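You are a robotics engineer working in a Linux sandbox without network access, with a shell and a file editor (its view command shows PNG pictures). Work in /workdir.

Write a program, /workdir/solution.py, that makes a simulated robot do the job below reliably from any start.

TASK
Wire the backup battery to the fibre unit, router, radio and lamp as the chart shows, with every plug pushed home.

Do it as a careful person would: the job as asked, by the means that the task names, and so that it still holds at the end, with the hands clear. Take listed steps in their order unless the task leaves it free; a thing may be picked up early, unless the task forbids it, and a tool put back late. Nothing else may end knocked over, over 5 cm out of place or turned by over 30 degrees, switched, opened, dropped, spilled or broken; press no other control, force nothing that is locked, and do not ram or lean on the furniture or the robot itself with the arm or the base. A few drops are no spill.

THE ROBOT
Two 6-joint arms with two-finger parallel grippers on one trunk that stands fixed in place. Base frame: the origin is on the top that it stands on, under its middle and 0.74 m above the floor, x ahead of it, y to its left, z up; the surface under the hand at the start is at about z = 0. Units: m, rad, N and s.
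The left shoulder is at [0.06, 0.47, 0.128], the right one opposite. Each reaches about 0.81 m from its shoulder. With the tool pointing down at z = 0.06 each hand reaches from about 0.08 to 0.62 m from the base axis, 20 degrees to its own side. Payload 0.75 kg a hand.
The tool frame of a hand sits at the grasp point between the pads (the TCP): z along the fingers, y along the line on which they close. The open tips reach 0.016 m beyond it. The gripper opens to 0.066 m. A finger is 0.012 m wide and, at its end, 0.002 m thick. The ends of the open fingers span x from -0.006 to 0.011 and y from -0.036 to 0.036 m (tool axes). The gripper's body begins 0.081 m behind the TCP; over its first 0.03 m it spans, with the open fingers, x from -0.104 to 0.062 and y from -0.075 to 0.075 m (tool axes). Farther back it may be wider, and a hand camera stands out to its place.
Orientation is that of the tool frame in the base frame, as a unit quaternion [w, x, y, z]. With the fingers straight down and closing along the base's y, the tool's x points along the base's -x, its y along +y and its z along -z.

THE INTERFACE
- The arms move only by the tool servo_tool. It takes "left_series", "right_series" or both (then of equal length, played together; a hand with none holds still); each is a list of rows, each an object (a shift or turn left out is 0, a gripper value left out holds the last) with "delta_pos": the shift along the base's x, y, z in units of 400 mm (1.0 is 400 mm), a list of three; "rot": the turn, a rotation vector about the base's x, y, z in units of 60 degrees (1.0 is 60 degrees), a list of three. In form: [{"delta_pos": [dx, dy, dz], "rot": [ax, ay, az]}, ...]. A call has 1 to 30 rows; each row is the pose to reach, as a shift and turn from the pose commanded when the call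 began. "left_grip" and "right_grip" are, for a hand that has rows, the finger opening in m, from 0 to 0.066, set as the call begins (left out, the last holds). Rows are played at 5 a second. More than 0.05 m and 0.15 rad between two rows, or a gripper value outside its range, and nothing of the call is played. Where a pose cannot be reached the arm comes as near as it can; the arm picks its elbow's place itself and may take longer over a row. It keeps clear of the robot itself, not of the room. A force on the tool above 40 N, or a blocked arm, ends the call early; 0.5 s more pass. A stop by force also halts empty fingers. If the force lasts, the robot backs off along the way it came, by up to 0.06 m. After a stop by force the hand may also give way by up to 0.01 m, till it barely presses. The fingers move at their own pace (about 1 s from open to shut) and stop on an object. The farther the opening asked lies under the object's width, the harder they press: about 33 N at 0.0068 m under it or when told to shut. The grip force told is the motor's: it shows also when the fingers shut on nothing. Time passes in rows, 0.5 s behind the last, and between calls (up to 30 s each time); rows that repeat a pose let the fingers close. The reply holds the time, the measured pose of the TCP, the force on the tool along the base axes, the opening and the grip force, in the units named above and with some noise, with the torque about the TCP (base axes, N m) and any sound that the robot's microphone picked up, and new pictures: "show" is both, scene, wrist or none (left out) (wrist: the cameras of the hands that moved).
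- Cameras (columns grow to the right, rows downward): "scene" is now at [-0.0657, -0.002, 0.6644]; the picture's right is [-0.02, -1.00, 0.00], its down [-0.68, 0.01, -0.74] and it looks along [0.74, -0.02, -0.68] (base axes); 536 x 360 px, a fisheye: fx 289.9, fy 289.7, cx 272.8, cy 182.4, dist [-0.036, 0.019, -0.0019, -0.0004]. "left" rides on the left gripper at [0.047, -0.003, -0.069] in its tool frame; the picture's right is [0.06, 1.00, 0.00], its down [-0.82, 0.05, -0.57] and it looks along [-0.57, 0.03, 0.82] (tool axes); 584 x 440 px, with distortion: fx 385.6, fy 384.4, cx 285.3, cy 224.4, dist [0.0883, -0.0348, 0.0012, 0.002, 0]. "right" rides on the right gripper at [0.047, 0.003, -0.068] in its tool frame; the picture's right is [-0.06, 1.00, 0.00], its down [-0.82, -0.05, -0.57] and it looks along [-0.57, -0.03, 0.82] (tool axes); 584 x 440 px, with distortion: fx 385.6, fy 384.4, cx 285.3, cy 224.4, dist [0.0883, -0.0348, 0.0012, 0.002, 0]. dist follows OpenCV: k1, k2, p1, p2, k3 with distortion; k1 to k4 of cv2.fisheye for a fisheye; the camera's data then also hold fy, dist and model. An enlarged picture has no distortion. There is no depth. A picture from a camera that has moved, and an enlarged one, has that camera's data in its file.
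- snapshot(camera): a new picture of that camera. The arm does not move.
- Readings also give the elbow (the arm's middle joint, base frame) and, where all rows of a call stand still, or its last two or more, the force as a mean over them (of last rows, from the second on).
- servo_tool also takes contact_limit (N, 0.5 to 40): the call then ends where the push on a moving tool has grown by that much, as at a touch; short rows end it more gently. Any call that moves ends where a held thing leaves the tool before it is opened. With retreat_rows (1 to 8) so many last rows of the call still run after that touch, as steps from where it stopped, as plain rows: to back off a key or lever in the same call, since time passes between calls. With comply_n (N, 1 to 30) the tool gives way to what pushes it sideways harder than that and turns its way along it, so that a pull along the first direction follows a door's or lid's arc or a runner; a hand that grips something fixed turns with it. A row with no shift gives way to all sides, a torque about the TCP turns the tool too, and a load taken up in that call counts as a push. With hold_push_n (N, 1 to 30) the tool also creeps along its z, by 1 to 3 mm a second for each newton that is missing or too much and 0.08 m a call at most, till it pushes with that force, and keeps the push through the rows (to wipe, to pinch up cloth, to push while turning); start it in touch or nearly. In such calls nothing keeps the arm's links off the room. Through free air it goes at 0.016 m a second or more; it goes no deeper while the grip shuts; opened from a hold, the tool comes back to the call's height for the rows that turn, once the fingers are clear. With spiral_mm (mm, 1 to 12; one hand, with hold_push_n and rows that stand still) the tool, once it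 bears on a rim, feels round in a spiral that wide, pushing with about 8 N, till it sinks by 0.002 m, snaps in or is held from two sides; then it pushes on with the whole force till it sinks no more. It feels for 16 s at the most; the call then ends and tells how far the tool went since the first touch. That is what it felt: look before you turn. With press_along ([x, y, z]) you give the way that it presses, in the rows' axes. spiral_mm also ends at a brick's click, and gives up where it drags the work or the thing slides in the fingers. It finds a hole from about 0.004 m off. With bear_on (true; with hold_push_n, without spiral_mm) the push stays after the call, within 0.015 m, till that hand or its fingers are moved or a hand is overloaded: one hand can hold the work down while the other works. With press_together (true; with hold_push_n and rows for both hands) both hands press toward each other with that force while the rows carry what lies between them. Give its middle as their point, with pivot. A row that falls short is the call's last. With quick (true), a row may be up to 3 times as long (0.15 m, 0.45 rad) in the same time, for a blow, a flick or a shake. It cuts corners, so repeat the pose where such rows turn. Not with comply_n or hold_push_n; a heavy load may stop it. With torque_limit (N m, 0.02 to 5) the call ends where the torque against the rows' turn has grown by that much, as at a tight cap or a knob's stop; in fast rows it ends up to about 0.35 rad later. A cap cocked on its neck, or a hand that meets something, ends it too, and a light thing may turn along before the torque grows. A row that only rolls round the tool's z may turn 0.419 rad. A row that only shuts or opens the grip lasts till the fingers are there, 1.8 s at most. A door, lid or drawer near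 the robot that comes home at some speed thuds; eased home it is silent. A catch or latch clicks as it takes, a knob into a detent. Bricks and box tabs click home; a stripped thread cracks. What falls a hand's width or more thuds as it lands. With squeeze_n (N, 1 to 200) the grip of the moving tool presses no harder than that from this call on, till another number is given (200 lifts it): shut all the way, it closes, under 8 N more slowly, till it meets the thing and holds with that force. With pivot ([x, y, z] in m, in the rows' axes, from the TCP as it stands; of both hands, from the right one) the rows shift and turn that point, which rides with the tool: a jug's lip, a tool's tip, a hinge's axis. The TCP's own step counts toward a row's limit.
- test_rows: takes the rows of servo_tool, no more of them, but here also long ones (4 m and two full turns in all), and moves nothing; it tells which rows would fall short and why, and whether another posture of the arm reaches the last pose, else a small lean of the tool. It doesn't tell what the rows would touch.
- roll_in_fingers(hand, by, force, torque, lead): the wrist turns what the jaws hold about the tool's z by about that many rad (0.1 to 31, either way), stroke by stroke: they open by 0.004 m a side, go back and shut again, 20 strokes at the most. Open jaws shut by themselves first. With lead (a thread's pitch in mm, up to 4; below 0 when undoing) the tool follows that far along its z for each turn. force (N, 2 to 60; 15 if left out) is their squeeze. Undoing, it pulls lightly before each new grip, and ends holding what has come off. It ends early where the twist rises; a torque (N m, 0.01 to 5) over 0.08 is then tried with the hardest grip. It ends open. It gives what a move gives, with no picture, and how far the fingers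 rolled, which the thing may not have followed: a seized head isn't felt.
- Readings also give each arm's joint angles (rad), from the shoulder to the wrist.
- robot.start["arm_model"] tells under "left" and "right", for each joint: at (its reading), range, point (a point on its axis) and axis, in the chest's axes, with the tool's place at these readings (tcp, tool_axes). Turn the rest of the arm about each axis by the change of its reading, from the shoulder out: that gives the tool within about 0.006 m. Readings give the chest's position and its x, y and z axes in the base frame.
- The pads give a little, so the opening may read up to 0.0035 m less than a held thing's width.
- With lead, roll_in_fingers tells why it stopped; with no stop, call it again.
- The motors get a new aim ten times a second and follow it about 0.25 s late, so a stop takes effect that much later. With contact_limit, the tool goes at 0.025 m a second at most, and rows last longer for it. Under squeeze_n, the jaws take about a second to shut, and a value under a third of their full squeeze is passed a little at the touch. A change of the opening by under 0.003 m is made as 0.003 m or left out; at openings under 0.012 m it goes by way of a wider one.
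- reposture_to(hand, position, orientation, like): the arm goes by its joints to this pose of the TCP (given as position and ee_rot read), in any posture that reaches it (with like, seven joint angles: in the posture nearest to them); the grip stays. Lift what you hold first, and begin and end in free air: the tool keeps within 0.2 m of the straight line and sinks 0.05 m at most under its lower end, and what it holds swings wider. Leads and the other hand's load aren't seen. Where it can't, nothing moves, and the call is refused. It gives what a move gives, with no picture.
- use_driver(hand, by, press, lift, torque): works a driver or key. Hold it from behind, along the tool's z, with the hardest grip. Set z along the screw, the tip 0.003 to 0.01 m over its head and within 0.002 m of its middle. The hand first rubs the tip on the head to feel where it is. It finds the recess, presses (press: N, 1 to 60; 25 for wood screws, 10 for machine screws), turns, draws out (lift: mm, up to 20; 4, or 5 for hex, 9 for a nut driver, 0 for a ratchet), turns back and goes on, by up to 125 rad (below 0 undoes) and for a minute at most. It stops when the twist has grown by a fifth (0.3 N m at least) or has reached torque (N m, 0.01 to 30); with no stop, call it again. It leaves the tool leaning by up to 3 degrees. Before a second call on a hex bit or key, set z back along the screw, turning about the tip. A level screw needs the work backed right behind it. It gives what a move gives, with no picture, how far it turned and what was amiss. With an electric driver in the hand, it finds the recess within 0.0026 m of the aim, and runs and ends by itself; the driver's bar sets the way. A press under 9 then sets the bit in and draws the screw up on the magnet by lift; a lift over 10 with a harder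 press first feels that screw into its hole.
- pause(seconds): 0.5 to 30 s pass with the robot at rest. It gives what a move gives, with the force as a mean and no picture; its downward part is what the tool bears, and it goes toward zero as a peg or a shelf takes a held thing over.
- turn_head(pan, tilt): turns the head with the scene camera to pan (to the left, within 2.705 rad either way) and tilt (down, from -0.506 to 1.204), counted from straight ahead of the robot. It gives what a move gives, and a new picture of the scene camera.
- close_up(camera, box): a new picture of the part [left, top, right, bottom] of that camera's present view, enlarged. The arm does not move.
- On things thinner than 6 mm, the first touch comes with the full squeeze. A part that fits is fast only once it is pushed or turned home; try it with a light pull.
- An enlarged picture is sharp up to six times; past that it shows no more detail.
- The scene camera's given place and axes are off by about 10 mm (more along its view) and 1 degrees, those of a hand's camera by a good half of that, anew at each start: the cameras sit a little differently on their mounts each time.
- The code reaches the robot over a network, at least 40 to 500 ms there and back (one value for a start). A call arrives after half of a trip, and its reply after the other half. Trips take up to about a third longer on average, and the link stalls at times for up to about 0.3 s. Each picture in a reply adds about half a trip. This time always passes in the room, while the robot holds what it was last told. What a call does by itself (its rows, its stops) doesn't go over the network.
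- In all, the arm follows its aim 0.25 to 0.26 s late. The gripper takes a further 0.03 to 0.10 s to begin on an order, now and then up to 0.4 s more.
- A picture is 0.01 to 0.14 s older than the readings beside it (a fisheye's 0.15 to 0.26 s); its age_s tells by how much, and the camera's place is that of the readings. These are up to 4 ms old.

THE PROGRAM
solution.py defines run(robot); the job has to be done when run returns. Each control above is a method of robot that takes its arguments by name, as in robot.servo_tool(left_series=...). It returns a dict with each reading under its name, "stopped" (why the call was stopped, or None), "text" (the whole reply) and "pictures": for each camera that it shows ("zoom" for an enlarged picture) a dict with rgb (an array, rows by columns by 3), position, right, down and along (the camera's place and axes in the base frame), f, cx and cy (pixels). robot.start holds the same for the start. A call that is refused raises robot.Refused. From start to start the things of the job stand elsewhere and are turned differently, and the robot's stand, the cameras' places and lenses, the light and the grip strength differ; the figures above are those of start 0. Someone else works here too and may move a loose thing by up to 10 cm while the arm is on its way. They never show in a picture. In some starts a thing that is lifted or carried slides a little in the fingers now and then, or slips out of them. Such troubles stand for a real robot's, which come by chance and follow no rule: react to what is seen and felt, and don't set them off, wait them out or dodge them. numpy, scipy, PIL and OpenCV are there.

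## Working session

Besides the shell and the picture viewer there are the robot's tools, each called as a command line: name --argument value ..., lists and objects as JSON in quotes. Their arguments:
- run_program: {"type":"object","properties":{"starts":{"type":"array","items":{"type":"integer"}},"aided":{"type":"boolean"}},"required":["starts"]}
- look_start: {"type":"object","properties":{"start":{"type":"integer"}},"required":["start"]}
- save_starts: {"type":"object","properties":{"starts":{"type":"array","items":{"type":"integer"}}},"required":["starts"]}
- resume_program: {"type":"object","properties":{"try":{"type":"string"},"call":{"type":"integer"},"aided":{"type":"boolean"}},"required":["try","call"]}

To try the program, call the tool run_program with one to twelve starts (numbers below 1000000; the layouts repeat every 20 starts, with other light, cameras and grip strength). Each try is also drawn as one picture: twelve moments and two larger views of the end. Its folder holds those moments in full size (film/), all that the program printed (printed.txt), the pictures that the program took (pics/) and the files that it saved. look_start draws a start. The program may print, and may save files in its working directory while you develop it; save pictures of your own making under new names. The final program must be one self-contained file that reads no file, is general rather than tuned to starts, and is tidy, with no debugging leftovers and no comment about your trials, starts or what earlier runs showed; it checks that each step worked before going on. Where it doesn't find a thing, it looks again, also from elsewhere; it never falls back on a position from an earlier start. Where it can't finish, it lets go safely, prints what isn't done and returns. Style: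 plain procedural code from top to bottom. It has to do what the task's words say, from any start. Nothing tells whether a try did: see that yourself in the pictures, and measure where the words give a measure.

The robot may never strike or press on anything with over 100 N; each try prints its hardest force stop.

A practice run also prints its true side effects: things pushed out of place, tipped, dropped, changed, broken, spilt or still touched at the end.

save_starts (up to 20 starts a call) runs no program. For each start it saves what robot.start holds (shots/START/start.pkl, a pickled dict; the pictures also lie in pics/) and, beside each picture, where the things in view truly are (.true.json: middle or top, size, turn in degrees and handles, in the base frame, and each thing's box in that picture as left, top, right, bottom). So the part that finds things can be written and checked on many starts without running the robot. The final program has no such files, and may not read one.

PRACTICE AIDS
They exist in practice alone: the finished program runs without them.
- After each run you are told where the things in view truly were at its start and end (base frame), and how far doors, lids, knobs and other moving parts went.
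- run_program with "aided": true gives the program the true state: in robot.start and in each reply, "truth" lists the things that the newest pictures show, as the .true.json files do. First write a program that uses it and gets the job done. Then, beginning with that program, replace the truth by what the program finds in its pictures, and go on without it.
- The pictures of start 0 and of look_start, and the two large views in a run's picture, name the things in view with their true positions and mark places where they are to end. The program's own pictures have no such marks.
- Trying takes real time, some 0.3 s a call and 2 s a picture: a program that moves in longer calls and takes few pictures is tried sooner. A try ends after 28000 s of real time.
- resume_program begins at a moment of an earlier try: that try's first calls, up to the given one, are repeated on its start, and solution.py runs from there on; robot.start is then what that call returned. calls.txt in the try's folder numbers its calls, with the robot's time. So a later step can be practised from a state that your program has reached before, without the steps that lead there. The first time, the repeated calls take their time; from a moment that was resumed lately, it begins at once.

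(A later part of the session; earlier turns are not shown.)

```bash
cd /workdir && cat src/p0_head.py src/p1_arm.py src/p9_main.py
```

```text
"""Wire the backup battery to the four devices as the chart shows."""
from contextlib import suppress
from itertools import permutations, product
from types import SimpleNamespace

import cv2
import numpy as np
from scipy.spatial.transform import Rotation

HANDS = ('left', 'right')
SIDE = {'left': 1, 'right': -1}
X, Y, Z = np.eye(3)


class Setback(Exception):
    """A step did not work; the job takes a new look and tries again."""


class Lost(Setback):
    """A plug is nowhere to be seen; the job goes on with the others and comes back to it."""


def altered(thing, **changes):
    return SimpleNamespace(**{**vars(thing), **changes})


# ---------------------------------------------------------------- the arms

SHOULDER = np.array([0.06, 0.47, 0.128])
UPPER_ARM = np.array([0.05955, 0.0, 0.3])
FOREARM = 0.3
WRIST_TO_TCP = 0.1993
REACH = 0.599
WIDE_OPEN = 0.066
ARM_RADIUS = 0.031
AERIAL_TIP = np.array([-0.046, 0.229, 0.23])
JOINT_RANGE = np.array([[-3.054, -1.815, 0.035, -3.054, -1.832, -3.054],
                        [3.054, 1.221, 3.106, 3.054, 2.199, 3.054]])
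TOOL_ON_WRIST = np.array([[0.0, 0, 1], [0, 1, 0], [-1, 0, 0]])
# A joint rests short of its aim by its sag, and by its friction on the side it came from (rad).
SAG = np.array([0.0, -0.019, -0.007, 0.001, 0.0, 0.0])
FRICTION = np.array([0.002, 0.015, 0.007, 0.003, 0.003, 0.002])
STIFFNESS = np.array([60.0, 135.0, 120.0, 58.0, 58.0, 10.0])


def turn(vector):
    return Rotation.from_rotvec(vector).as_matrix()


def turn_vector(matrix):
    return Rotation.from_matrix(matrix).as_rotvec()


def unit(vector):
    return vector / np.linalg.norm(vector)


def heading(degrees):
    return np.array([np.cos(np.radians(degrees)), np.sin(np.radians(degrees)), 0.0])


def wrap(degrees):
    return (degrees + 180) % 360 - 180


def hand_axes(yaw, pitch=0.0, roll=0.0):
    """Fingers down, camera side towards yaw, the wrist leant that way by pitch; roll is about the level x."""
    return Rotation.from_euler('ZXY', [yaw, roll, pitch], degrees=True).as_matrix() * [1, -1, -1]


def forward(hand, joints):
    """Place and axes of the tool, and its Jacobian."""
    side = SIDE[hand]
    pivots = np.array([[0, 0, -side], Y, Y, [-side, 0, 0], Y, [-side, 0, 0]], float)
    links = [SHOULDER * [1, side, 1], 0 * X, UPPER_ARM, FOREARM * X, 0 * X, 0 * X]
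    place, axes, points, lines = np.zeros(3), np.eye(3), [], []
    for pivot, link, angle in zip(pivots, links, joints - [0, 0, np.pi / 2, 0, 0, 0]):
        place = place + axes @ link
        points.append(place)
        lines.append(axes @ pivot)
        axes = axes @ turn(pivot * angle)
    place = place + axes[:, 0] * WRIST_TO_TCP
    return place, axes @ TOOL_ON_WRIST, np.vstack([np.cross(lines, place - points).T, np.transpose(lines)])


def wrist_offset(hand, place, axes):
    return place - axes[:, 2] * WRIST_TO_TCP - SHOULDER * [1, SIDE[hand], 1]


def inverse(hand, place, axes):
    side = SIDE[hand]
    wrist = wrist_offset(hand, place, axes)
    upper, bend = np.linalg.norm(UPPER_ARM), np.arctan2(UPPER_ARM[0], UPPER_ARM[2])
    span = min(np.linalg.norm(wrist), upper + FOREARM - 1e-4)
    bearing = np.arctan2(wrist[1], wrist[0])
    rise = np.arctan2(wrist[2], np.hypot(wrist[0], wrist[1]))
    shoulder = np.pi / 2 - rise - bend - np.arccos((upper ** 2 + span ** 2 - FOREARM ** 2) / (2 * upper * span))
    elbow = np.pi + bend - np.arccos((upper ** 2 + FOREARM ** 2 - span ** 2) / (2 * upper * FOREARM))
    rest = turn(Y * (np.pi / 2 - shoulder - elbow)) @ turn(-Z * bearing) @ axes @ TOOL_ON_WRIST.T
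    return np.array([-side * bearing, shoulder, elbow, -side * np.arctan2(rest[1, 0], -rest[2, 0]),
                     np.arccos(np.clip(rest[0, 0], -1, 1)), -side * np.arctan2(rest[0, 1], rest[0, 2])])


def reachable(hand, place, axes, slack=0.0, joint_slack=0.04):
    if np.linalg.norm(wrist_offset(hand, place, axes)) > REACH - slack:
        return False
    joints = inverse(hand, place, axes)
    return bool(np.all(joints > JOINT_RANGE[0] + joint_slack) and np.all(joints < JOINT_RANGE[1] - joint_slack))


def arm_points(job, hand, place, axes):
    """Points along both sides of the arm, in the board's frame, with the known error of the readings taken out."""
    axes = job.tilt[hand].T @ axes
    joints = inverse(hand, place, axes)
    shoulder, wrist = SHOULDER * [1, SIDE[hand], 1], place - axes[:, 2] * WRIST_TO_TCP
    elbow = shoulder + turn(-Z * SIDE[hand] * joints[0]) @ turn(Y * joints[1]) @ UPPER_ARM
    middle = np.r_[np.linspace(shoulder, elbow, 10), np.linspace(elbow, wrist, 30), np.linspace(wrist, place, 6)[1:3]]
    aside = np.outer(np.r_[np.full(10, 0.028), np.linspace(0.028, 0.006, 32)], unit(np.cross(Z, wrist - shoulder)))
    return (np.r_[middle + aside, middle, middle - aside] - job.board.place) @ job.board.axes


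def lean_to_reach(job, hand, place, axes):
    """The axes, leant towards the shoulder as far as it takes to reach the place, with the forearm over the aerial."""
    for _ in range(120):
        wrist = wrist_offset(hand, place, axes)
        over_aerial = np.linalg.norm(arm_points(job, hand, place, axes) - AERIAL_TIP, axis=1).min()
        if np.linalg.norm(wrist) <= REACH and over_aerial > ARM_RADIUS + 0.0005:
            break
        axes = turn(0.005 * unit(np.cross(axes[:, 2], wrist))) @ axes
    return axes


def joints_now(job, hand):
    """The joint readings, which are coarse, refined by the reading of the tool's place."""
    joints = np.delete(job.reading[hand + '_joint angles'], 2)
    place, _, jacobian = forward(hand, joints)
    return joints + np.linalg.pinv(jacobian[:3]) @ (job.reading[hand + '_position'] - place)


def tool_pose(job, hand):
    return forward(hand, joints_now(job, hand))[:2]


def opening(job, hand):
    return job.reading[hand + '_opening']


def take_command(job, hand, place, axes):
    """Go to a pose by the joints, after which the commanded pose is known exactly."""
    x, y, z, w = Rotation.from_matrix(axes).as_quat()
    joints = inverse(hand, place, axes)
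    job.reading = job.robot.reposture_to(hand=hand, position=place.tolist(), orientation=[w, x, y, z],
                                         like=np.insert(joints, 2, 0.0).tolist())
    job.aim[hand] = joints


def renew_command(job, hand):
    """A stop leaves the commanded pose a little unsure; in free air it is made known again."""
    place, axes, _ = forward(hand, job.aim[hand])
    take_command(job, hand, place, lean_to_reach(job, hand, place, axes))


def listen(job, reply):
    """Note the snap that a plug makes as it goes home."""
    job.snapped = job.snapped or 'snap' in str(reply.get('heard'))


def play(job, hand, aims, grip=None):
    """Command these joint angles one after the other, in rows short enough for the servo."""
    path = [job.aim[hand]]
    for aim in np.clip(aims, JOINT_RANGE[0] + 0.005, JOINT_RANGE[1] - 0.005):
        (place, axes, _), (last_place, last_axes, _) = forward(hand, aim), forward(hand, path[-1])
        length = max(np.linalg.norm(place - last_place) / 0.04, np.linalg.norm(turn_vector(axes @ last_axes.T)) / 0.13,
                     np.abs(aim - path[-1]).max() / 0.25)
        path += list(np.linspace(path[-1], aim, int(length) + 2)[1:])
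    for first in range(1, len(path), 22):
        start, start_axes, _ = forward(hand, job.aim[hand])
        rows = []
        for aim in path[first:first + 22]:
            place, axes, _ = forward(hand, aim)
            rows.append({'delta_pos': ((place - start) / 0.4).tolist(),
                         'rot': (turn_vector(axes @ start_axes.T) / (np.pi / 3)).tolist()})
        order = {hand + '_series': rows}
        if grip is not None and first == 1:
            order[hand + '_grip'] = float(min(grip, WIDE_OPEN))
        job.reading = job.robot.servo_tool(**order)
        job.aim[hand] = aim
        listen(job, job.reading)
        trace_servo(job, hand)
        if job.reading['stopped']:
            job.aim[hand] = joints_now(job, hand) + SAG
            raise Setback('the %s arm stopped: %s' % (hand, job.reading['stopped']))
        if np.abs(joints_now(job, hand) - aim).max() > 0.4:
            job.aim[hand] = joints_now(job, hand)
            raise Setback('the %s arm does not follow' % hand)


def joint_path(job, hand, poses, pace):
    """Joint angles along straight lines from where the tool is through the poses."""
    path = [joints_now(job, hand)]
    for place, axes in poses:
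        begin, end = path[-1], inverse(hand, place, lean_to_reach(job, hand, place, axes))
        start = forward(hand, begin)[0]
        count = int(max(np.linalg.norm(place - start) / pace, np.abs(end - begin)[3:].max() / 0.12)) + 1
        for share in np.arange(1, count + 1) / count:
            blend = begin + share * (end - begin)
            between = start + share * (place - start)
            joints = inverse(hand, between, lean_to_reach(job, hand, between, forward(hand, blend)[1]))
            path.append(joints if np.abs(joints - blend).max() < 1.0 else blend)


def move(job, hand, *poses, pace=0.03, grip=None):
    """Take the tool through the poses, making up for sag and friction; gives how far each joint fell short."""
    path, aims = joint_path(job, hand, poses, pace), []
    for joints, step in zip(path[1:], np.diff(path, axis=0)):
        job.way[hand] = np.where(np.abs(step) > 0.001, np.sign(step), job.way[hand])
        aims.append(joints + SAG + FRICTION * job.way[hand] + job.trim[hand])
    play(job, hand, aims + aims[-1:] * 2, grip)
    return path[-1] - joints_now(job, hand)


def nudge(job, hand, place, axes, pace=0.012, gain=0.6):
    """A short move in free air, from whose shortfall the next one learns."""
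    short = move(job, hand, (place, axes), pace=pace)
    job.trim[hand] = np.clip(job.trim[hand] + gain * short, -0.03, 0.03)


def set_grip(job, hand, width):
    play(job, hand, [job.aim[hand]] * 5, width)


# ---------------------------------------------------------------- reading the chart

# The chart's colours, as parts of its paper's white. Each row has a port, a lead's stripe and a device's label.
STRIPES = {'yellow': (0.97, 0.83, 0.2), 'blue': (0.22, 0.38, 0.8), 'white': (1.02, 1.02, 1.05), 'orange': (1.0, 0.52, 0.2)}
LABELS = {'fibre unit': (1.02, 1.02, 1.05), 'router': (0.18, 0.18, 0.2), 'radio': (0.85, 0.24, 0.22), 'lamp': (0.22, 0.55, 0.38)}
PORT_COLUMN = (0.47, 0.5, 0.55)


def best_order(rows):
    """For each cell, the best sum that gives each row one name of its own, and the number of that order."""
    sums = np.array([sum(rows[name][row] for row, name in enumerate(order)) for order in permutations(rows)])
    return sums.max(0), sums.argmax(0)


def match_chart(job, view):
    """Lay four rows over the chart, at all places and slants; gives the best match and its rows."""
    best = (0.0, None)
    for slant in np.linspace(-0.12, 0.12, 7):
        across, height = np.meshgrid(np.arange(-0.2, 0.22, 0.004), np.arange(0.44, 0.08, -0.001))
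        height = height + slant * across
        points = np.stack([-0.19 - 0.36 * (height - 0.26), across, height], -1)
        rgb = sample(view.smooth, project(view, placed(points, job.board.place, job.board.axes)))
        rgb = rgb / np.percentile(rgb[110:250, 35:70], 70, axis=(0, 1))

        def rows(colour, size, aside, pitch):
            likeness = cv2.blur(np.exp(-((rgb - colour) ** 2).sum(-1) / 0.08), size)
            return [np.roll(likeness, (-row * pitch, -aside), (0, 1))[30:170, 25:80] for row in range(4)]

        for pitch in range(39, 49):
            leads, lead_order = best_order({name: rows(colour, (20, 3), 0, pitch) for name, colour in STRIPES.items()})
            devices, device_order = best_order({name: rows(colour, (6, 24), 25, pitch) for name, colour in LABELS.items()})
            total = (leads + devices + sum(rows(PORT_COLUMN, (5, 40), -24, pitch))) / 12
            cell = np.unravel_index(total.argmax(), total.shape)
            if total[cell] > best[0]:
                best = (total[cell], list(zip(PORTS, list(permutations(STRIPES))[lead_order[cell]],
                                              list(permutations(LABELS))[device_order[cell]])))
    return best


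def read_chart(job):
    """Gives the chart's rows: port, colour of the lead and device."""
    middle = placed([-0.19, 0.01, 0.26], job.board.place, job.board.axes)
    for hand, across in (('left', 0.30), ('right', 0.30), ('left', 0.24), ('right', 0.24)):
        travel(job, hand, *aim_camera(job, hand, np.array([0.49, across * SIDE[hand], 0.25]), middle, 40 * SIDE[hand]),
               grip=WIDE_OPEN, heights=(0.2,))
        score, rows = match_chart(job, snapshot(job, hand))
        trace('chart', score, rows)
        if score > 0.55:
            return rows
    raise Setback('the chart cannot be read')


# ---------------------------------------------------------------- the job

DEVICES = ('fibre unit', 'router', 'radio', 'lamp')


def recover(job):
    """After a setback, lay down or leave what the hand holds, and draw the hand back."""
    hand = job.busy
    for _ in range(3) if hand else ():
        try:
            place, axes = tool_pose(job, hand)
            if job.holding == 'loose' and opening(job, hand) > 0.002:
                clear = place + X * max(0.0, job.board.place[0] + 0.1 - place[0])
                move(job, hand, (clear, axes), (np.r_[clear[:2], min(place[2], 0.022)], axes), pace=0.008)
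            elif job.holding == 'plugged':
                move(job, hand, (place, axes))
            return let_go(job, hand, max(0.032, opening(job, hand)))
        except (Setback, job.robot.Refused):
            job.holding = None
            if tool_pose(job, hand)[0][2] > 0.06:
                with suppress(job.robot.Refused):
                    renew_command(job, hand)


def attempt(job, step, *arguments, tries):
    """Try a step till it says that it is done; gives whether it is."""
    job.glimpsed, job.setbacks = None, 0
    for _ in range(tries):
        try:
            if step(job, *arguments):
                return True
        except (Setback, job.robot.Refused) as setback:
            print('Setback:', setback)
            trace('SETBACK', setback)
            job.setbacks += 1
            recover(job)
            if isinstance(setback, Lost):
                break
    return False


def lay_ready(job, plug, socket):
    """Lay a plug down before its socket, so that the hand that is to push it in can take it."""
    side = SIDE[socket.stances[0].hand]
    shoulder, wanted = SHOULDER * [1, side, 0], socket.place + 0.11 * X
    if side * plug.place[1] < 0:
        # It lies on the other hand's side, and changes hands in the middle.
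        wanted[1] = side * min(side * wanted[1], 0.08)
    spots = free_spots(job, plug, wanted)
    good = [cell for cell in spots if all(pushing_grip(job, lying(plug.kind, cell + 0.03 * unit(cell - shoulder), turned), socket, 0.012)
                                          for turned in (180, 180 + 22 * side))]
    nearer = sorted(spots[::3], key=lambda cell: np.linalg.norm(cell - shoulder))
    # The lead swings the plug round as it is let go, so laying it again allows for the swing that it has shown.
    if socket.laid:
        socket.swing = np.clip(wrap(bearing_of(plug.axes) - bearing_of(socket.laid.axes)), -60, 60)
    bearing = 180 + (35, 50, 20)[socket.lays % 3] * side - socket.swing
    socket.lays += 1
    socket.laid = shift_plug(job, plug, socket, good + nearer, wrap(bearing - bearing_of(plug.axes)))
    socket.tried = False


def draw_aside(job, device):
    """Draw a lead by its device end to that side of the table, which brings its other end clear of the far side's leads."""
    side, port = np.sign(device.across), job.sockets[device.mate]
    far = [0.2, 0.6 * side, 0.125] if SIDE[port.stances[0].hand] == side else [0.2, 0.54 * side, 0.085]
    plug = find_plug(job, device)
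    if device.kind == port.kind and side * plug.place[1] < 0 and side * plug.axes[1, 0] < -0.5:
        raise Lost('only one %s plug is in sight' % device.colour)
    device.lies = plug.place[1]
    if side * plug.place[1] < 0:
        lay_ready(job, plug, device)
        return False
    spots = free_spots(job, plug, placed([0.09, 0.5 * side, 0], job.board.place, job.board.axes))
    port.lies = job.board.place[1] + 0.1 * side
    return shift_plug(job, plug, device, spots, wrap(180 + 10 * side - bearing_of(plug.axes)),
                      placed(far, job.board.place, job.board.axes))


def far_stretch(job, colour, anywhere):
    """A lead's last stretch before it runs over the table's edge; else None, or if any will do, its outermost stretch."""
    best = (0.0 if anywhere else 0.5, None)
    for across in job.board.place[1] + np.arange(-0.48, 0.5, 0.16):
        _, table = look_down(job, across)
        ahead, aside, _ = np.moveaxis((table.cells - job.board.place) @ job.board.axes, -1, 0)
        outside = np.maximum(ahead - TABLE_FRONT, np.abs(aside) - TABLE_SIDE + 0.04)
        own = table.colours == COLOURS.index(colour)
        pieces = cv2.connectedComponents(cv2.dilate(own.astype(np.uint8), np.ones((7, 7))))[1] * own
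        on_table = own & (outside < 0) & (ahead > 0.06)
        lead = on_table & (np.bincount(pieces[on_table], minlength=pieces.max() + 1)[pieces] > 100)
        hangs = np.isin(pieces, pieces[own & (outside > 0.025)])
        room = cv2.distanceTransform((own | (table.colours < 0)).astype(np.uint8), cv2.DIST_L2, 3) / 1000
        worth = lead * (np.minimum(room, 0.016) + np.where(hangs, 1 + 0.3 * outside, 0.1 * np.hypot(ahead, aside)))
        if worth.max() > best[0]:
            place = table.cells.reshape(-1, 3)[worth.argmax()]
            best = (worth.max(), altered(stretch_of(table, lead, lying('round', place, 180), place, 0.012), colour=colour))
    return best[1]


def fish_in(job, device, anywhere):
    """Pinch a lead and draw it in, to bring a plug up over the table's edge or out of hiding; gives whether it could."""
    stretch = far_stretch(job, device.colour, anywhere)
    if not stretch:
        return False
    anchor, across = device if device.filled else job.sockets[device.mate], stretch.place[1]
    wanted, height = anchor.place + 0.09 * X, 0.15
    if not anchor.filled:
        # A loose lead slides back unless all of it has come up over the edge.
        wanted[1], height = across + np.copysign(0.35, across * (0.2 - abs(across))), 0.42
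    take, laid, put = plan_shift(job, stretch, list(product(HANDS, (0, 180))), free_spots(job, stretch, wanted), 0)
    table = hover(job, stretch, take)
    stretch = stretch_of(table, table.colours == COLOURS.index(device.colour), stretch, stretch.place, 0.025)
    carry_cord(job, stretch, take, laid, put, -0.004, [np.array([wanted[0], across, height])])
    return True


def haul_in(job, device):
    """Pull a lead by its other end, since its device end is hidden or out of reach."""
    port = job.sockets[device.mate]
    port.lies = device.lies - 0.45 * np.sign(device.across)
    plug = find_plug(job, port)
    return shift_plug(job, plug, port, free_spots(job, plug, plug.place + 0.14 * plug.axes[:, 0]), 0)


def connect(job, socket):
    """Take the next step towards a plug that is home in this socket; gives whether it is seen to be."""
    trace('== connect', socket.name, job.reading['time_s'])
    trace_state(job)
    seen = socket.hand and inspect(job, socket)
    socket.filled = bool(seen)
    if seen and seen.gap < socket.leeway:
        return True
    job.changes += 1
    if seen:
        push_from_behind(job, seen)
        if seen.gap < DOUBTFUL_GAP:
            socket.leeway = min(socket.leeway + 0.0002, DOUBTFUL_GAP)
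        return False
    plug, mate = find_plug(job, socket), job.sockets[socket.mate]
    if socket.name in PORTS and socket.kind == mate.kind and not mate.filled and abs(plug.place[1] - mate.lies) < 0.06:
        raise Lost('only one %s plug is in sight' % socket.colour)
    # A plug that did not go in from where it lay is first laid elsewhere.
    level = lying(plug.kind, plug.place, bearing_of(plug.axes))
    grip = None if socket.tried or on_edge(plug) else pushing_grip(job, level, socket, 0.008)
    socket.lies = plug.place[1]
    if grip:
        socket.tried = True
        held = held_now(job, grip.hand, pick_up(job, plug, grip, [PUSH_GRIP], firmly=True))
        socket.lies, socket.laid = socket.place[1], None
        insert(job, grip, held, socket)
    else:
        lay_ready(job, plug, socket)
    return False


def survey(job):
    """Learn the cameras, find the sockets and give each its lead from the chart."""
    calibrate_cameras(job)
    find_board(job)
    find_sockets(job)
    for port, colour, device in read_chart(job):
        for socket, mate in ((job.sockets[port], device), (job.sockets[device], port)):
            vars(socket).update(colour=colour, mate=mate, hand=None, tried=False, lays=0, laid=None, swing=0.0, slants=[1, -1])
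            socket.lies = job.board.place[1] + (0.3 * np.sign(socket.across) if mate == port else 0.0)
            socket.stances = stances(job, socket, PUSH_GRIP, LEANS if socket.kind == 'round' else [0])
            trace(socket.name, colour, [(grip.hand, grip.pitch, grip.lean) for grip in socket.stances])
    return True


def wire(job, device):
    """Take one lead to its port and its device; gives whether both plugs are seen to be home."""
    port = job.sockets[device.mate]
    for _ in range(0 if port.filled or device.filled else 3):
        if attempt(job, draw_aside, device, tries=3):
            break
        if not attempt(job, fish_in, device, False, tries=1):
            attempt(job, haul_in, device, tries=2)
    for _ in range(3):
        port_home = attempt(job, connect, port, tries=10)
        if attempt(job, connect, device, tries=10) and (port_home or attempt(job, connect, port, tries=10)):
            return True
        if not attempt(job, fish_in, device, not (port.hand and device.hand), tries=1):
            break
    return False


def run(robot):
    job = new_job(robot)
    for hand in HANDS:
        take_command(job, hand, *park_pose(hand))
    undone = DEVICES
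    if attempt(job, survey, tries=2):
        trace_state(job)
        # Handling one lead can loosen another, so the last round is one in which nothing had to be touched.
        for _ in range(5):
            job.changes = 0
            undone = [name for name in DEVICES if not wire(job, job.sockets[name])]
            if not job.changes:
                break
    for hand in HANDS:
        attempt(job, park, hand, tries=1)
    print('Not done: the leads to the ' + ', the '.join(undone) if undone else 'All eight plugs are home.')
```

```bash
cd /workdir && cat src/p7_pick.py
```

```text
# ---------------------------------------------------------------- picking plugs up and laying them down
# A grip is a hand with a facing (180 when the plug points away from the camera, else 0), a pitch and a roll.

PAD_MIDDLE = 0.004
PUSH_GRIP = -0.005
LOOSE_SHIFTS = (0.0, PUSH_GRIP, 0.004, -0.009, 0.008)
COLLAR_GRIP = -BODY / 2 - 0.009
LEANS = (0, 10, -10, 20, -20)
PITCHES, ROUND_ROLLS = range(-40, 31, 10), range(-30, 31, 10)
LOOK_HEIGHTS = (0.06, 0.025)
CARRY_HEIGHTS = (0.085, 0.12, 0.16, 0.2)
# Above this opening, the fingers hold a flat plug rolled, by two opposite edges.
ACROSS_CORNERS = 0.0174


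def bearing_of(axes):
    return np.degrees(np.arctan2(axes[1, 0], axes[0, 0]))


def lying(kind, place, bearing):
    return SimpleNamespace(kind=kind, place=np.r_[place[:2], KINDS[kind].body[1] / 2], axes=turn(Z * np.radians(bearing)))


def on_edge(plug):
    return plug.kind != 'round' and abs(plug.axes[2, 1]) > 0.8


def grip_pose(plug, grip, shift=PUSH_GRIP):
    """The tool pose that holds a plug this far ahead of its middle, the fingertips just off the table."""
    pitch = np.radians(grip.pitch)
    slope = np.clip(np.arcsin(plug.axes[2, 0]), -0.35, 0.35)
    axes = turn(Z * np.radians(bearing_of(plug.axes))) @ turn(-Y * slope) @ hand_axes(grip.facing, grip.pitch, grip.roll)
    depth = 0.016 - (KINDS[plug.kind].body[1] / 2 - 0.0004 - 0.005 * abs(np.sin(pitch))) / np.cos(pitch)
    return plug.place + plug.axes[:, 0] * shift - axes @ [PAD_MIDDLE, 0, depth], axes


def meets_plugs(job, place, axes):
    """Whether the open fingers, coming down to this pose, would meet a plug that sits in a socket."""
    points = [socket.place + X * ahead for socket in job.sockets.values() if socket.filled for ahead in (0.012, 0.025, 0.038)]
    return any(np.all(np.abs((point - place) @ axes[:, :2]) < (0.022, 0.036)) for point in points)


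def can_take(job, plug, grip, slack):
    place, axes = grip_pose(plug, grip)
    return (feasible(job, grip.hand, place, axes, slack) and not meets_plugs(job, place, axes)
            and reachable(grip.hand, place - axes[:, 2] * 0.045, axes, slack - 0.005))


def turns_short_way(hand, first, second):
    """Whether the wrist gets from one pose to the other without winding the lead round the long way."""
    midway = forward(hand, (inverse(hand, *first) + inverse(hand, *second)) / 2)[1]
    return midway[:2, 1] @ unit(first[1][:2, 1] + second[1][:2, 1] + 1e-9) > 0.5


def upright_grip(job, plug, hand, facing, slack, pitches, rolls, best_pitch=3):
    """The least leaning grip with this hand and facing that reaches the plug, or None."""
    for pitch, roll in sorted(product(pitches, rolls), key=lambda lean: np.hypot(lean[0] - best_pitch, 1.6 * lean[1])):
        grip = SimpleNamespace(hand=hand, facing=facing, pitch=pitch, roll=roll)
        if can_take(job, plug, grip, slack):
            return grip
    return None


def push_pose(job, socket, grip, gap, shift=PUSH_GRIP):
    """The tool pose that holds a plug with this grip, its tip at a gap from the socket."""
    place, axes = plug_before(altered(socket, axes=job.board.axes @ INWARDS), gap)
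    place, axes = grip_pose(altered(socket, place=place, axes=axes), altered(grip, roll=grip.lean), shift)
    return place, job.tilt[grip.hand] @ axes


def joint_ways(jacobian, way):
    """Which way each joint turns when the tool moves along a way."""
    return np.sign(np.linalg.solve(jacobian, np.r_[way, 0, 0, 0]))


def stances(job, socket, shift, leans, hands=HANDS):
    """The hands, pitches and sideways leans for a push into a socket; first those where least friction shows as force."""
    grips = [SimpleNamespace(hand=hand, facing=180, pitch=pitch, roll=0, lean=lean)
             for hand in hands for pitch in (10, 12, 14, 18, 22, 26, 30, 34) for lean in leans]
    for slack in (0.004, 0.0, -0.004, -0.008):
        found = [grip for grip in grips if all(feasible(job, grip.hand, *push_pose(job, socket, grip, gap, shift), slack)
                                               for gap in (-KINDS[socket.kind].length, 0.005))]
        if found:
            break
    for grip in found:
        jacobian = forward(grip.hand, inverse(grip.hand, *push_pose(job, socket, grip, 0.0, shift)))[2]
        friction = np.linalg.solve(jacobian.T, FRICTION * STIFFNESS * joint_ways(jacobian, -X))[:3]
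        grip.cost = np.linalg.norm(1.5 * friction - 15 * X) + 0.4 * abs(grip.pitch - 18) + 0.2 * abs(grip.lean)
    return sorted(found, key=lambda grip: grip.cost)[:10]


def pushing_grip(job, plug, socket, slack):
    """A grip that takes the plug where it lies and can push it into the socket, or None."""
    for roll in LEANS if plug.kind == 'round' else (0, 8, -8):
        for stance in socket.stances:
            grip = altered(stance, roll=roll)
            if can_take(job, plug, grip, slack) and turns_short_way(grip.hand, grip_pose(plug, grip),
                                                                    push_pose(job, socket, grip, 0)):
                return grip
    return None


def free_spots(job, plug, wanted):
    """Places on the table for a plug, first those near the wanted one and clear of the other leads."""
    _, table = look_down(job, wanted[1])
    others = (table.colours >= 0) & (table.colours != COLOURS.index(plug.colour))
    room = cv2.distanceTransform((~others).astype(np.uint8), cv2.DIST_L2, 3) / 1000
    spots = []
    for cell, free in zip(table.cells[::15, ::15].reshape(-1, 3), room[::15, ::15].ravel()):
        ahead, across, _ = (cell - job.board.place) @ job.board.axes
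        if 0.07 < ahead < 0.23 and abs(across) < 0.52:
            spots.append((np.linalg.norm(cell[:2] - wanted[:2]) + 8 * max(0.0, 0.035 - free), cell))
    return [cell for _, cell in sorted(spots, key=lambda spot: spot[0])]


def loose_grips(job, plug, holds, slack, rolls):
    """The least leaning grip for each hand and facing, the best first; after setbacks the other facing gets its turn."""
    grips = filter(None, [upright_grip(job, plug, hand, facing, slack, PITCHES, rolls) for hand, facing in holds])
    wanted = 180 * (job.setbacks // 2 % 2)
    return sorted(grips, key=lambda grip: np.hypot(grip.pitch, 1.6 * grip.roll) + 6 * (grip.facing != wanted))


def plan_lay(job, plug, grips, spots, turn_by, rolls):
    """The first spot where one of the grips can lay the plug down, so turned; gives that grip, the plug and the grip there."""
    for cell, grip in product(spots, grips):
        laid = lying(plug.kind, cell, bearing_of(plug.axes) + turn_by)
        pitches = [pitch for pitch in PITCHES if abs(pitch - grip.pitch) <= 20]
        put = upright_grip(job, laid, grip.hand, grip.facing, 0.0, pitches, rolls, grip.pitch)
        if put and turns_short_way(grip.hand, grip_pose(plug, grip), grip_pose(laid, put)):
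            # Taken with the pitch that it is laid down with, the plug comes down level.
            alike = altered(grip, pitch=put.pitch)
            return alike if can_take(job, plug, alike, 0.012) else grip, laid, put
    return None


def plan_shift(job, plug, holds, spots, turn_by):
    """Choose a grip, one of the spots and the grip to lay the plug down there, turned as far as the wrist allows."""
    for slack, share in ((0.012, 1.0), (0.012, 0.6), (0.0, 1.0), (0.012, 0.3), (0.0, 0.5), (0.0, 0.0)):
        # The fingers roll a flat plug with them, and too far rolled it ends on its edge.
        rolls = ROUND_ROLLS if plug.kind == 'round' else LEANS[:3] if slack else LEANS
        plan = plan_lay(job, plug, loose_grips(job, plug, holds, slack, rolls), spots, share * turn_by, rolls)
        if plan:
            return plan
    raise Setback('the %s plug lies out of reach' % plug.colour)


def seen_from(table, plug):
    """How far each cell of the map lies ahead of a plug's middle, and to its left."""
    return np.moveaxis((table.cells - plug.place) @ turn(Z * np.radians(bearing_of(plug.axes))), -1, 0)[:2]


def stretch_of(table, lead, plug, place, radius):
    """The stretch of a lead that lies round a place, as if it were a round plug that points roughly like this one."""
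    cells = table.cells[lead & (np.linalg.norm(table.cells[..., :2] - place[:2], axis=-1) < radius)]
    if not len(cells):
        raise Setback('a lead is no longer where it was')
    way = np.linalg.svd(cells - cells.mean(0), full_matrices=False)[2][0]
    way = way * np.copysign(1, way @ plug.axes[:, 0])
    return lying('round', cells.mean(0), np.degrees(np.arctan2(way[1], way[0])))


def lead_against(job, table, plug, rather):
    """Where to take a loose lead that lies on or beside a plug, if there is one, and which way to move it off."""
    along, across = seen_from(table, plug)
    ring, near = np.hypot(along, across), (np.abs(along) < 0.012) & (np.abs(across) < KINDS[plug.kind].body[0] / 2 + 0.006)
    taken = [plug.colour] + [socket.colour for socket in job.sockets.values() if socket.filled]
    for colour in [colour for colour in MIX if colour not in taken]:
        own = (table.colours == COLOURS.index(colour)).astype(np.uint8)
        pieces = cv2.connectedComponents(cv2.dilate(own, np.ones((7, 7))))[1] * own
        counts = np.bincount(pieces[near & (own > 0)], minlength=1)
        lead = pieces == counts.argmax()
        cord = lead & (cv2.morphologyEx(own, cv2.MORPH_OPEN, np.ones((8, 8))) == 0)
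        free = (table.colours < 0) | (cv2.dilate(cord.astype(np.uint8), np.ones((5, 5))) > 0)
        room = cv2.distanceTransform(cv2.medianBlur(free.astype(np.uint8), 3), cv2.DIST_L2, 3) / 1000
        fit_to_take = cord & (ring > 0.033) & (room > 0.007) & ((along > 0) | (np.abs(across) > 0.014))
        worth = np.where(fit_to_take, np.minimum(room, 0.016) - 0.3 * ring + 0.1 * along, -1)
        if counts.max() > 25 and fit_to_take.any():
            beside = stretch_of(table, lead, plug, plug.place, 0.025)
            away = beside.axes[:, 1] * np.sign((beside.place - plug.place + 0.006 * rather) @ beside.axes[:, 1])
            return stretch_of(table, cord, plug, table.cells.reshape(-1, 3)[worth.argmax()], 0.012), away
    return None, None


def cluttered(table, plug, shift, within):
    """How much of the other leads lies this near to the plug's left and right sides, where the fingers would come down."""
    along, across = seen_from(table, plug)
    beside = np.abs(across) - KINDS[plug.kind].body[0] / 2
    other = (table.colours >= 0) & (table.colours != COLOURS.index(plug.colour))
    near = other & (np.abs(along - shift) < 0.007) & (beside > 0.0005) & (beside < within)
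    return np.array([np.sum(near & (across > 0)), np.sum(near & (across < 0))])


def lies_under(job, table, plug):
    """Whether another lead that is plugged in crosses the middle or the front of a plug."""
    along, across = seen_from(table, plug)
    plugged = [COLOURS.index(socket.colour) for socket in job.sockets.values() if socket.filled and socket.colour != plug.colour]
    near = np.isin(table.colours, plugged) & (np.abs(along - 0.008) < 0.025)
    left, right = (along[near & (np.abs(across - side) < 0.003)] for side in (0.013, -0.013))
    return min(len(left), len(right)) > 12 and -0.005 < (np.median(left) + np.median(right)) / 2 < 0.02


def clear_landing(job, table, plug, grip, shift):
    """The first place from this shift towards a plug's tip where both its sides are free; else the shift itself."""
    for landing in shift + np.array([0.0, 0.007, 0.013, 0.019]):
        pose = grip_pose(plug, grip, landing)
        if cluttered(table, plug, landing, 0.009).sum() < 6 and feasible(job, grip.hand, *pose, -0.004) and not meets_plugs(job, *pose):
            return landing
    return shift


def rolled_like(axes, model):
    across = unit(np.cross(np.cross(axes[:, 0], model[:, 1]), axes[:, 0]))
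    return np.c_[axes[:, 0], across, np.cross(axes[:, 0], across)]


def in_tool(view, plug):
    """A plug's pose, and its tip, in the frame of the tool that carries the camera."""
    place, axes = (plug.place - view.tool[0]) @ view.tool[1], view.tool[1].T @ plug.axes
    tip = place + axes[:, 0] * (BODY / 2 + KINDS[plug.kind].length)
    return altered(plug, place=place, axes=axes, tip=tip)


def held_now(job, hand, plug):
    """Look at the plug between the fingers; gives its pose in the tool's frame."""
    view = close_up(job, hand, placed(plug.place + box(*[(-0.017, 0.017)] * 2, [0.0]), *tool_pose(job, hand)))
    half = KINDS[plug.kind].body[0] / 2
    pads = [placed(box((-0.004, 0.010), (side * (half - 0.002), side * (half + 0.003)), (0.0105, 0.011)), *view.tool)
            for side in (1, -1)]
    place, axes = placed(plug.place, *view.tool), view.tool[1] @ plug.axes
    spread = [0.003, 0.002, 0.003, 0.2 if plug.kind == 'round' else 0.03, 0.15, 0.05]
    fit = max((fit_plug(view, plug.colour, plug.kind, place, axes @ turn(X * roll), spread, pads, (8, 6, 4, 3))
               for roll in ((0.0, 0.2) if plug.kind == 'round' else (0.0,))), key=lambda candidate: candidate.share)
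    for pitch in (0.0, 0.2, -0.2) if fit.share < 0.8 else ():
        tilted = axes @ turn(Y * pitch)
        _, slid = slide_shape(view, [(plug_body(plug.kind), MIX[plug.colour])], place, tilted, 0.007, 40, (-0.002, 0.002), pads)
        fit = max(fit, fit_plug(view, plug.colour, plug.kind, slid, tilted, spread, pads, (16, 12, 8, 5, 3)),
                  key=lambda candidate: candidate.share)
    if plug.kind == 'round':
        fit.axes = rolled_like(fit.axes, axes)
    elif fit.share < 0.9 and opening(job, hand) > ACROSS_CORNERS:
        spread[3] = 0.15
        fit = max([fit] + [fit_plug(view, plug.colour, plug.kind, place, axes @ turn(X * roll), spread, pads)
                           for roll in (0.3, -0.3, 0.6, -0.6)], key=lambda candidate: candidate.share)
    fit = in_tool(view, fit)
    trace('held', fit.share, fit.place * 1000, fit.tip * 1000, np.degrees(turn_vector(fit.axes @ np.diag([-1, 1, -1.]))), opening(job, hand))
    if fit.share < 0.55 or abs(fit.place[1]) > 0.003:
        raise Setback('the %s plug is not between the fingers' % plug.colour)
    return fit


def rolled_to_meet(job, plug, grip):
    """The grip, rolled as far as the arm can to meet the sides of a flat plug that does not lie level."""
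    roll = np.degrees(np.arctan(plug.axes[2, 1] / plug.axes[2, 2])) * np.cos(np.radians(grip.facing))
    if plug.kind == 'round' or plug.share < 0.9 or abs(roll - grip.roll) < 12:
        return grip
    grips = [altered(grip, roll=roll) for roll in np.linspace(np.clip(roll, -30, 30), grip.roll, 5)]
    return next((grip for grip in grips if can_take(job, plug, grip, 0.0)), grip)


def carry_cord(job, stretch, take, laid, put, level, by_way_of=()):
    """Pinch a stretch of a lead where the table has this level, and lay it down elsewhere."""
    hand, (place, axes), (end, end_axes) = take.hand, grip_pose(stretch, take, 0.0), grip_pose(laid, put, 0.0)
    place[2] += level - 0.003
    trace('move lead', stretch.place, bearing_of(stretch.axes), laid.place, vars(take), vars(put))
    move(job, hand, (place - axes[:, 2] * 0.035, axes), pace=0.015, grip=0.022)
    nudge(job, hand, place - axes[:, 2] * 0.016, axes)
    move(job, hand, (place, axes), pace=0.004)
    job.holding = 'loose'
    set_grip(job, hand, 0.0)
    trace(' lead held', opening(job, hand), (tool_pose(job, hand)[0] - place) * 1000)
    move(job, hand, (place + Z * 0.022, axes), *((point, end_axes) for point in (*by_way_of, end + Z * 0.018, end + Z * 0.005)),
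         pace=0.008)
    let_go(job, hand, 0.022)


def move_lead_off(job, grip, table, plug, rather):
    """Part a plug from a lead that lies against it; gives whether anything was moved."""
    stretch, away = lead_against(job, table, plug, rather)
    under, bearing = lies_under(job, table, plug), bearing_of(plug.axes)
    if under:
        # A lead that is plugged in stays, and the plug is drawn out from under it by its own cord.
        stretch, away = lying('round', plug.place - 0.042 * heading(bearing), bearing), unit(0.5 * X - heading(bearing))
    take = stretch and upright_grip(job, stretch, grip.hand, grip.facing, 0.0, PITCHES, LEANS)
    for way in (0.055, 0.04, 0.025) if take else ():
        laid = altered(stretch, place=stretch.place + way * away)
        put = upright_grip(job, laid, grip.hand, grip.facing, 0.0, PITCHES, ROUND_ROLLS)
        if put and 0.05 < (laid.place - job.board.place) @ job.board.axes[:, 0] < TABLE_FRONT - 0.015:
            carry_cord(job, stretch, take, laid, put, min(plug.place[2] - KINDS[plug.kind].body[1] / 2, 0.002))
            plug.place = plug.place + way * away * under
            return True
    return False


def hover(job, plug, grip):
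    """Hold the hand over a plug; gives the map round it."""
    hand, (place, axes) = grip.hand, grip_pose(plug, grip)
    travel(job, hand, place + axes @ [0.0 if grip.facing else 0.012, 0, -LOOK_HEIGHTS[0]], axes, grip=0.05)
    return table_map(job, hand, snapshot(job, hand), plug.place, (0.06, 0.06), job.level[hand] if grip.facing else 0.0)


def look_closely(job, plug, grip):
    """Gives the map round a plug, and the plug as seen from just above."""
    table = hover(job, plug, grip)
    guesses = [altered(guess, axes=plug.axes) for guess in plug_guesses(table, plug.colour)
               if abs(guess.axes[:, 0] @ plug.axes[:, 0]) > 0.8]
    for guess in guesses[:1] + [plug]:
        seen = recognise_plug(job, grip.hand, guess, plug.colour, [plug.kind])
        if seen:
            return table, seen
    raise Setback('the %s plug is no longer where it was' % plug.colour)


def pick_up(job, plug, grip, shifts, firmly=False):
    """Take a plug off the table, where its sides are free; gives the pose it should have in the tool's frame."""
    hand, width = grip.hand, KINDS[plug.kind].body[0]
    table, seen = look_closely(job, plug, grip)
    # A lead that lies on top may be wound round the plug's own, so it is tried to either side.
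    for rather in (X, -X):
        if not move_lead_off(job, grip, table, seen, unit(rather + 0.7 * plug.axes[:, 0])):
            break
        for _ in range(2):
            plug.place = seen.place
            table, seen = look_closely(job, plug, grip)
            if np.linalg.norm(seen.place - plug.place) < 0.02:
                break
    if firmly:
        grip = rolled_to_meet(job, seen, grip)
    shifts = [shift for shift in np.roll(shifts, job.setbacks) if feasible(job, hand, *grip_pose(seen, grip, shift), -0.004)]
    shift = min(shifts, default=0.0, key=lambda shift: (meets_plugs(job, *grip_pose(seen, grip, shift)),
                                                        cluttered(table, seen, shift, 0.009).sum() // 6))
    landing = clear_landing(job, table, seen, grip, shift)
    crowded = cluttered(table, seen, landing, 0.003).sum() >= 6
    trace('pick', plug.colour, plug.kind, vars(grip), seen.place, bearing_of(seen.axes), shift, cluttered(table, seen, shift, 0.009), cluttered(table, seen, shift, 0.003), 'SWEEP %.3f' % landing if landing > shift else '')
    if not shifts or seen.axes[:, 0] @ plug.axes[:, 0] < 0.5 or (firmly and (crowded or on_edge(seen))):
        job.glimpsed = seen
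        raise Setback('the %s plug cannot be taken this way' % plug.colour)
    # Where another lead is near, the finger comes down close to the plug and wedges the two apart.
    left, right = np.where(cluttered(table, seen, landing, 0.009) < 8, 0.0055, 0.0012)
    aside = heading(bearing_of(seen.axes) + 90) * (left - right) / 2
    place, axes = grip_pose(seen, grip, landing)
    nudge(job, hand, place + aside - axes[:, 2] * LOOK_HEIGHTS[1], axes)
    nearer = recognise_plug(job, hand, seen, plug.colour, [plug.kind])
    if nearer and nearer.axes[:, 0] @ seen.axes[:, 0] > 0.5:
        seen = nearer
    place, axes = grip_pose(seen, grip, shift)
    ahead = heading(bearing_of(seen.axes))
    set_grip(job, hand, width + left + right)
    nudge(job, hand, place + aside + ahead * (landing - shift) - axes[:, 2] * 0.014, axes)
    if landing > shift:
        # The open fingers sweep a lead that crosses the plug back off its body.
        move(job, hand, *((place + ahead * way + Z * 0.001, axes) for way in (landing - shift, -0.005)), pace=0.003)
    move(job, hand, (place + aside + Z * (0.002 if crowded else -0.001 if firmly else 0.0), axes), pace=0.004)
    trace(' down', (tool_pose(job, hand)[0] - place) @ axes * 1000, place[2])
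    if firmly and (place - tool_pose(job, hand)[0]) @ axes[:, 2] > 0.005:
        raise Setback('the fingers do not get down beside the %s plug' % plug.colour)
    job.holding = 'loose'
    set_grip(job, hand, 0.0)
    least = KINDS[plug.kind].body[0 if firmly else 1] - 0.004
    if least < opening(job, hand) < width + (0.0025 if firmly else 0.004):
        lifted = place + Z * 0.035 + X * max(0.0, job.board.place[0] + 0.065 - place[0])
        move(job, hand, (place + Z * 0.015, axes), (lifted, axes), pace=0.008)
        if opening(job, hand) > least:
            seen.place, seen.axes = (seen.place - place) @ axes * [1, 0, 1], hand_axes(grip.facing, grip.pitch).T
            return seen
    raise Setback('the fingers missed the %s plug' % plug.colour)


def let_go(job, hand, width=0.032):
    """Open the fingers and draw them straight back."""
    set_grip(job, hand, width)
    job.holding = None
    place, axes = tool_pose(job, hand)
    move(job, hand, (place - axes[:, 2] * 0.03, axes), pace=0.008)
    renew_command(job, hand)


def plan_tip_over(job, plug, grips, spots, slant):
    """A grip, and the poses that lay down a flat plug that stands on its edge, rolled this way; or None."""
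    bearing = bearing_of(plug.axes)
    bearings = sorted(bearing + np.arange(-90, 91, 30), key=lambda turned: abs(wrap(turned - 180)))
    for farthest, turned, cell, grip in product((120, 90, 60), bearings, spots[::4], grips):
        # It is rolled past level in the air for its lead to follow, and then let go at a slant.
        steps = [(0, 0.12), (farthest / 2, 0.13), (farthest, 0.14), (70, 0.08), (50, 0.03), (50, 0.009)]
        laid, side, poses = lying(plug.kind, cell, turned), -slant if grip.facing else slant, []
        for roll, height in steps[::-1]:
            place, axes = grip_pose(laid, altered(grip, pitch=0, roll=roll * side), 0.0)
            if not feasible(job, grip.hand, place + Z * height, axes):
                break
            poses.insert(0, (place + Z * height, axes))
        if len(poses) == len(steps) and turns_short_way(grip.hand, grip_pose(plug, grip), poses[0]):
            return grip, poses
    return None


def tip_over(job, plug, socket, grip, spots):
    """Lay down flat a plug that is held by its broad sides; gives whether there was room for it."""
    for slant in socket.slants:
        plan = plan_tip_over(job, plug, [grip], spots, slant)
        if plan:
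            # The twist in the lead may let it fall to one side only, so next time the other side comes first.
            hand, poses, socket.slants = grip.hand, plan[1], [-slant]
            trace('tip over', poses[-1][0], slant, np.degrees(np.arccos(-poses[2][1][2, 2])))
            travel(job, hand, *poses[0], heights=CARRY_HEIGHTS, pace=0.02)
            move(job, hand, *poses[1:-1], pace=0.015)
            move(job, hand, poses[-1], pace=0.006)
            let_go(job, hand, opening(job, hand) + 0.016)
            socket.lies = poses[-1][0][1]
            return True
    socket.slants = [socket.slants[0], -socket.slants[0]]
    return False


def shift_plug(job, plug, socket, spots, turn_by, by_way_of=None):
    """Lay a socket's plug down at one of the spots, turned; gives it as laid, or None if it had to be tipped over instead."""
    holds, socket.laid = list(product(HANDS, (0, 180))), None
    tipping = on_edge(plug) and plan_tip_over(job, plug, loose_grips(job, plug, holds, 0.0, LEANS), spots, socket.slants[0])
    grip, laid, put = plan_shift(job, plug, [(tipping[0].hand, tipping[0].facing)] if tipping else holds, spots, turn_by)
    trace('shift', plug.place, bearing_of(plug.axes), 'to', laid.place, bearing_of(laid.axes), vars(put))
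    pick_up(job, plug, grip, LOOSE_SHIFTS)
    hand, (place, axes) = grip.hand, grip_pose(laid, put, 0.0)
    if plug.kind != 'round' and opening(job, hand) < 0.013 and tip_over(job, plug, socket, grip, spots):
        return None
    if by_way_of is not None:
        # A plug that is turned high over the table twists its lead, so it comes down first.
        travel(job, hand, by_way_of, tool_pose(job, hand)[1], heights=CARRY_HEIGHTS, pace=0.02)
        move(job, hand, (np.r_[by_way_of[:2], 0.07], tool_pose(job, hand)[1]), pace=0.02)
    # The plug comes in tip first, so that its lead trails straight behind it and does not swing it round.
    behind = [place - laid.axes[:, 0] * way + Z * (0.02 + 0.2 * way) for way in (0.15, 0.12, 0.09, 0.06, 0.03, 0.0)]
    behind = next((point for point in behind if feasible(job, hand, point, lean_to_reach(job, hand, point, axes), -0.001)
                   and np.linalg.norm(wrist_offset(hand, point, axes)) < REACH + 0.06), behind[-1])
    trace(' trail', behind, place)
    if by_way_of is None:
        travel(job, hand, behind, axes, heights=CARRY_HEIGHTS, pace=0.02)
    move(job, hand, (behind, axes), (place + Z * 0.015, axes), pace=0.015)
    move(job, hand, (place + Z * 0.002, axes), pace=0.006)
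    let_go(job, hand, opening(job, hand) + 0.016)
    socket.lies = laid.place[1]
    return laid
```

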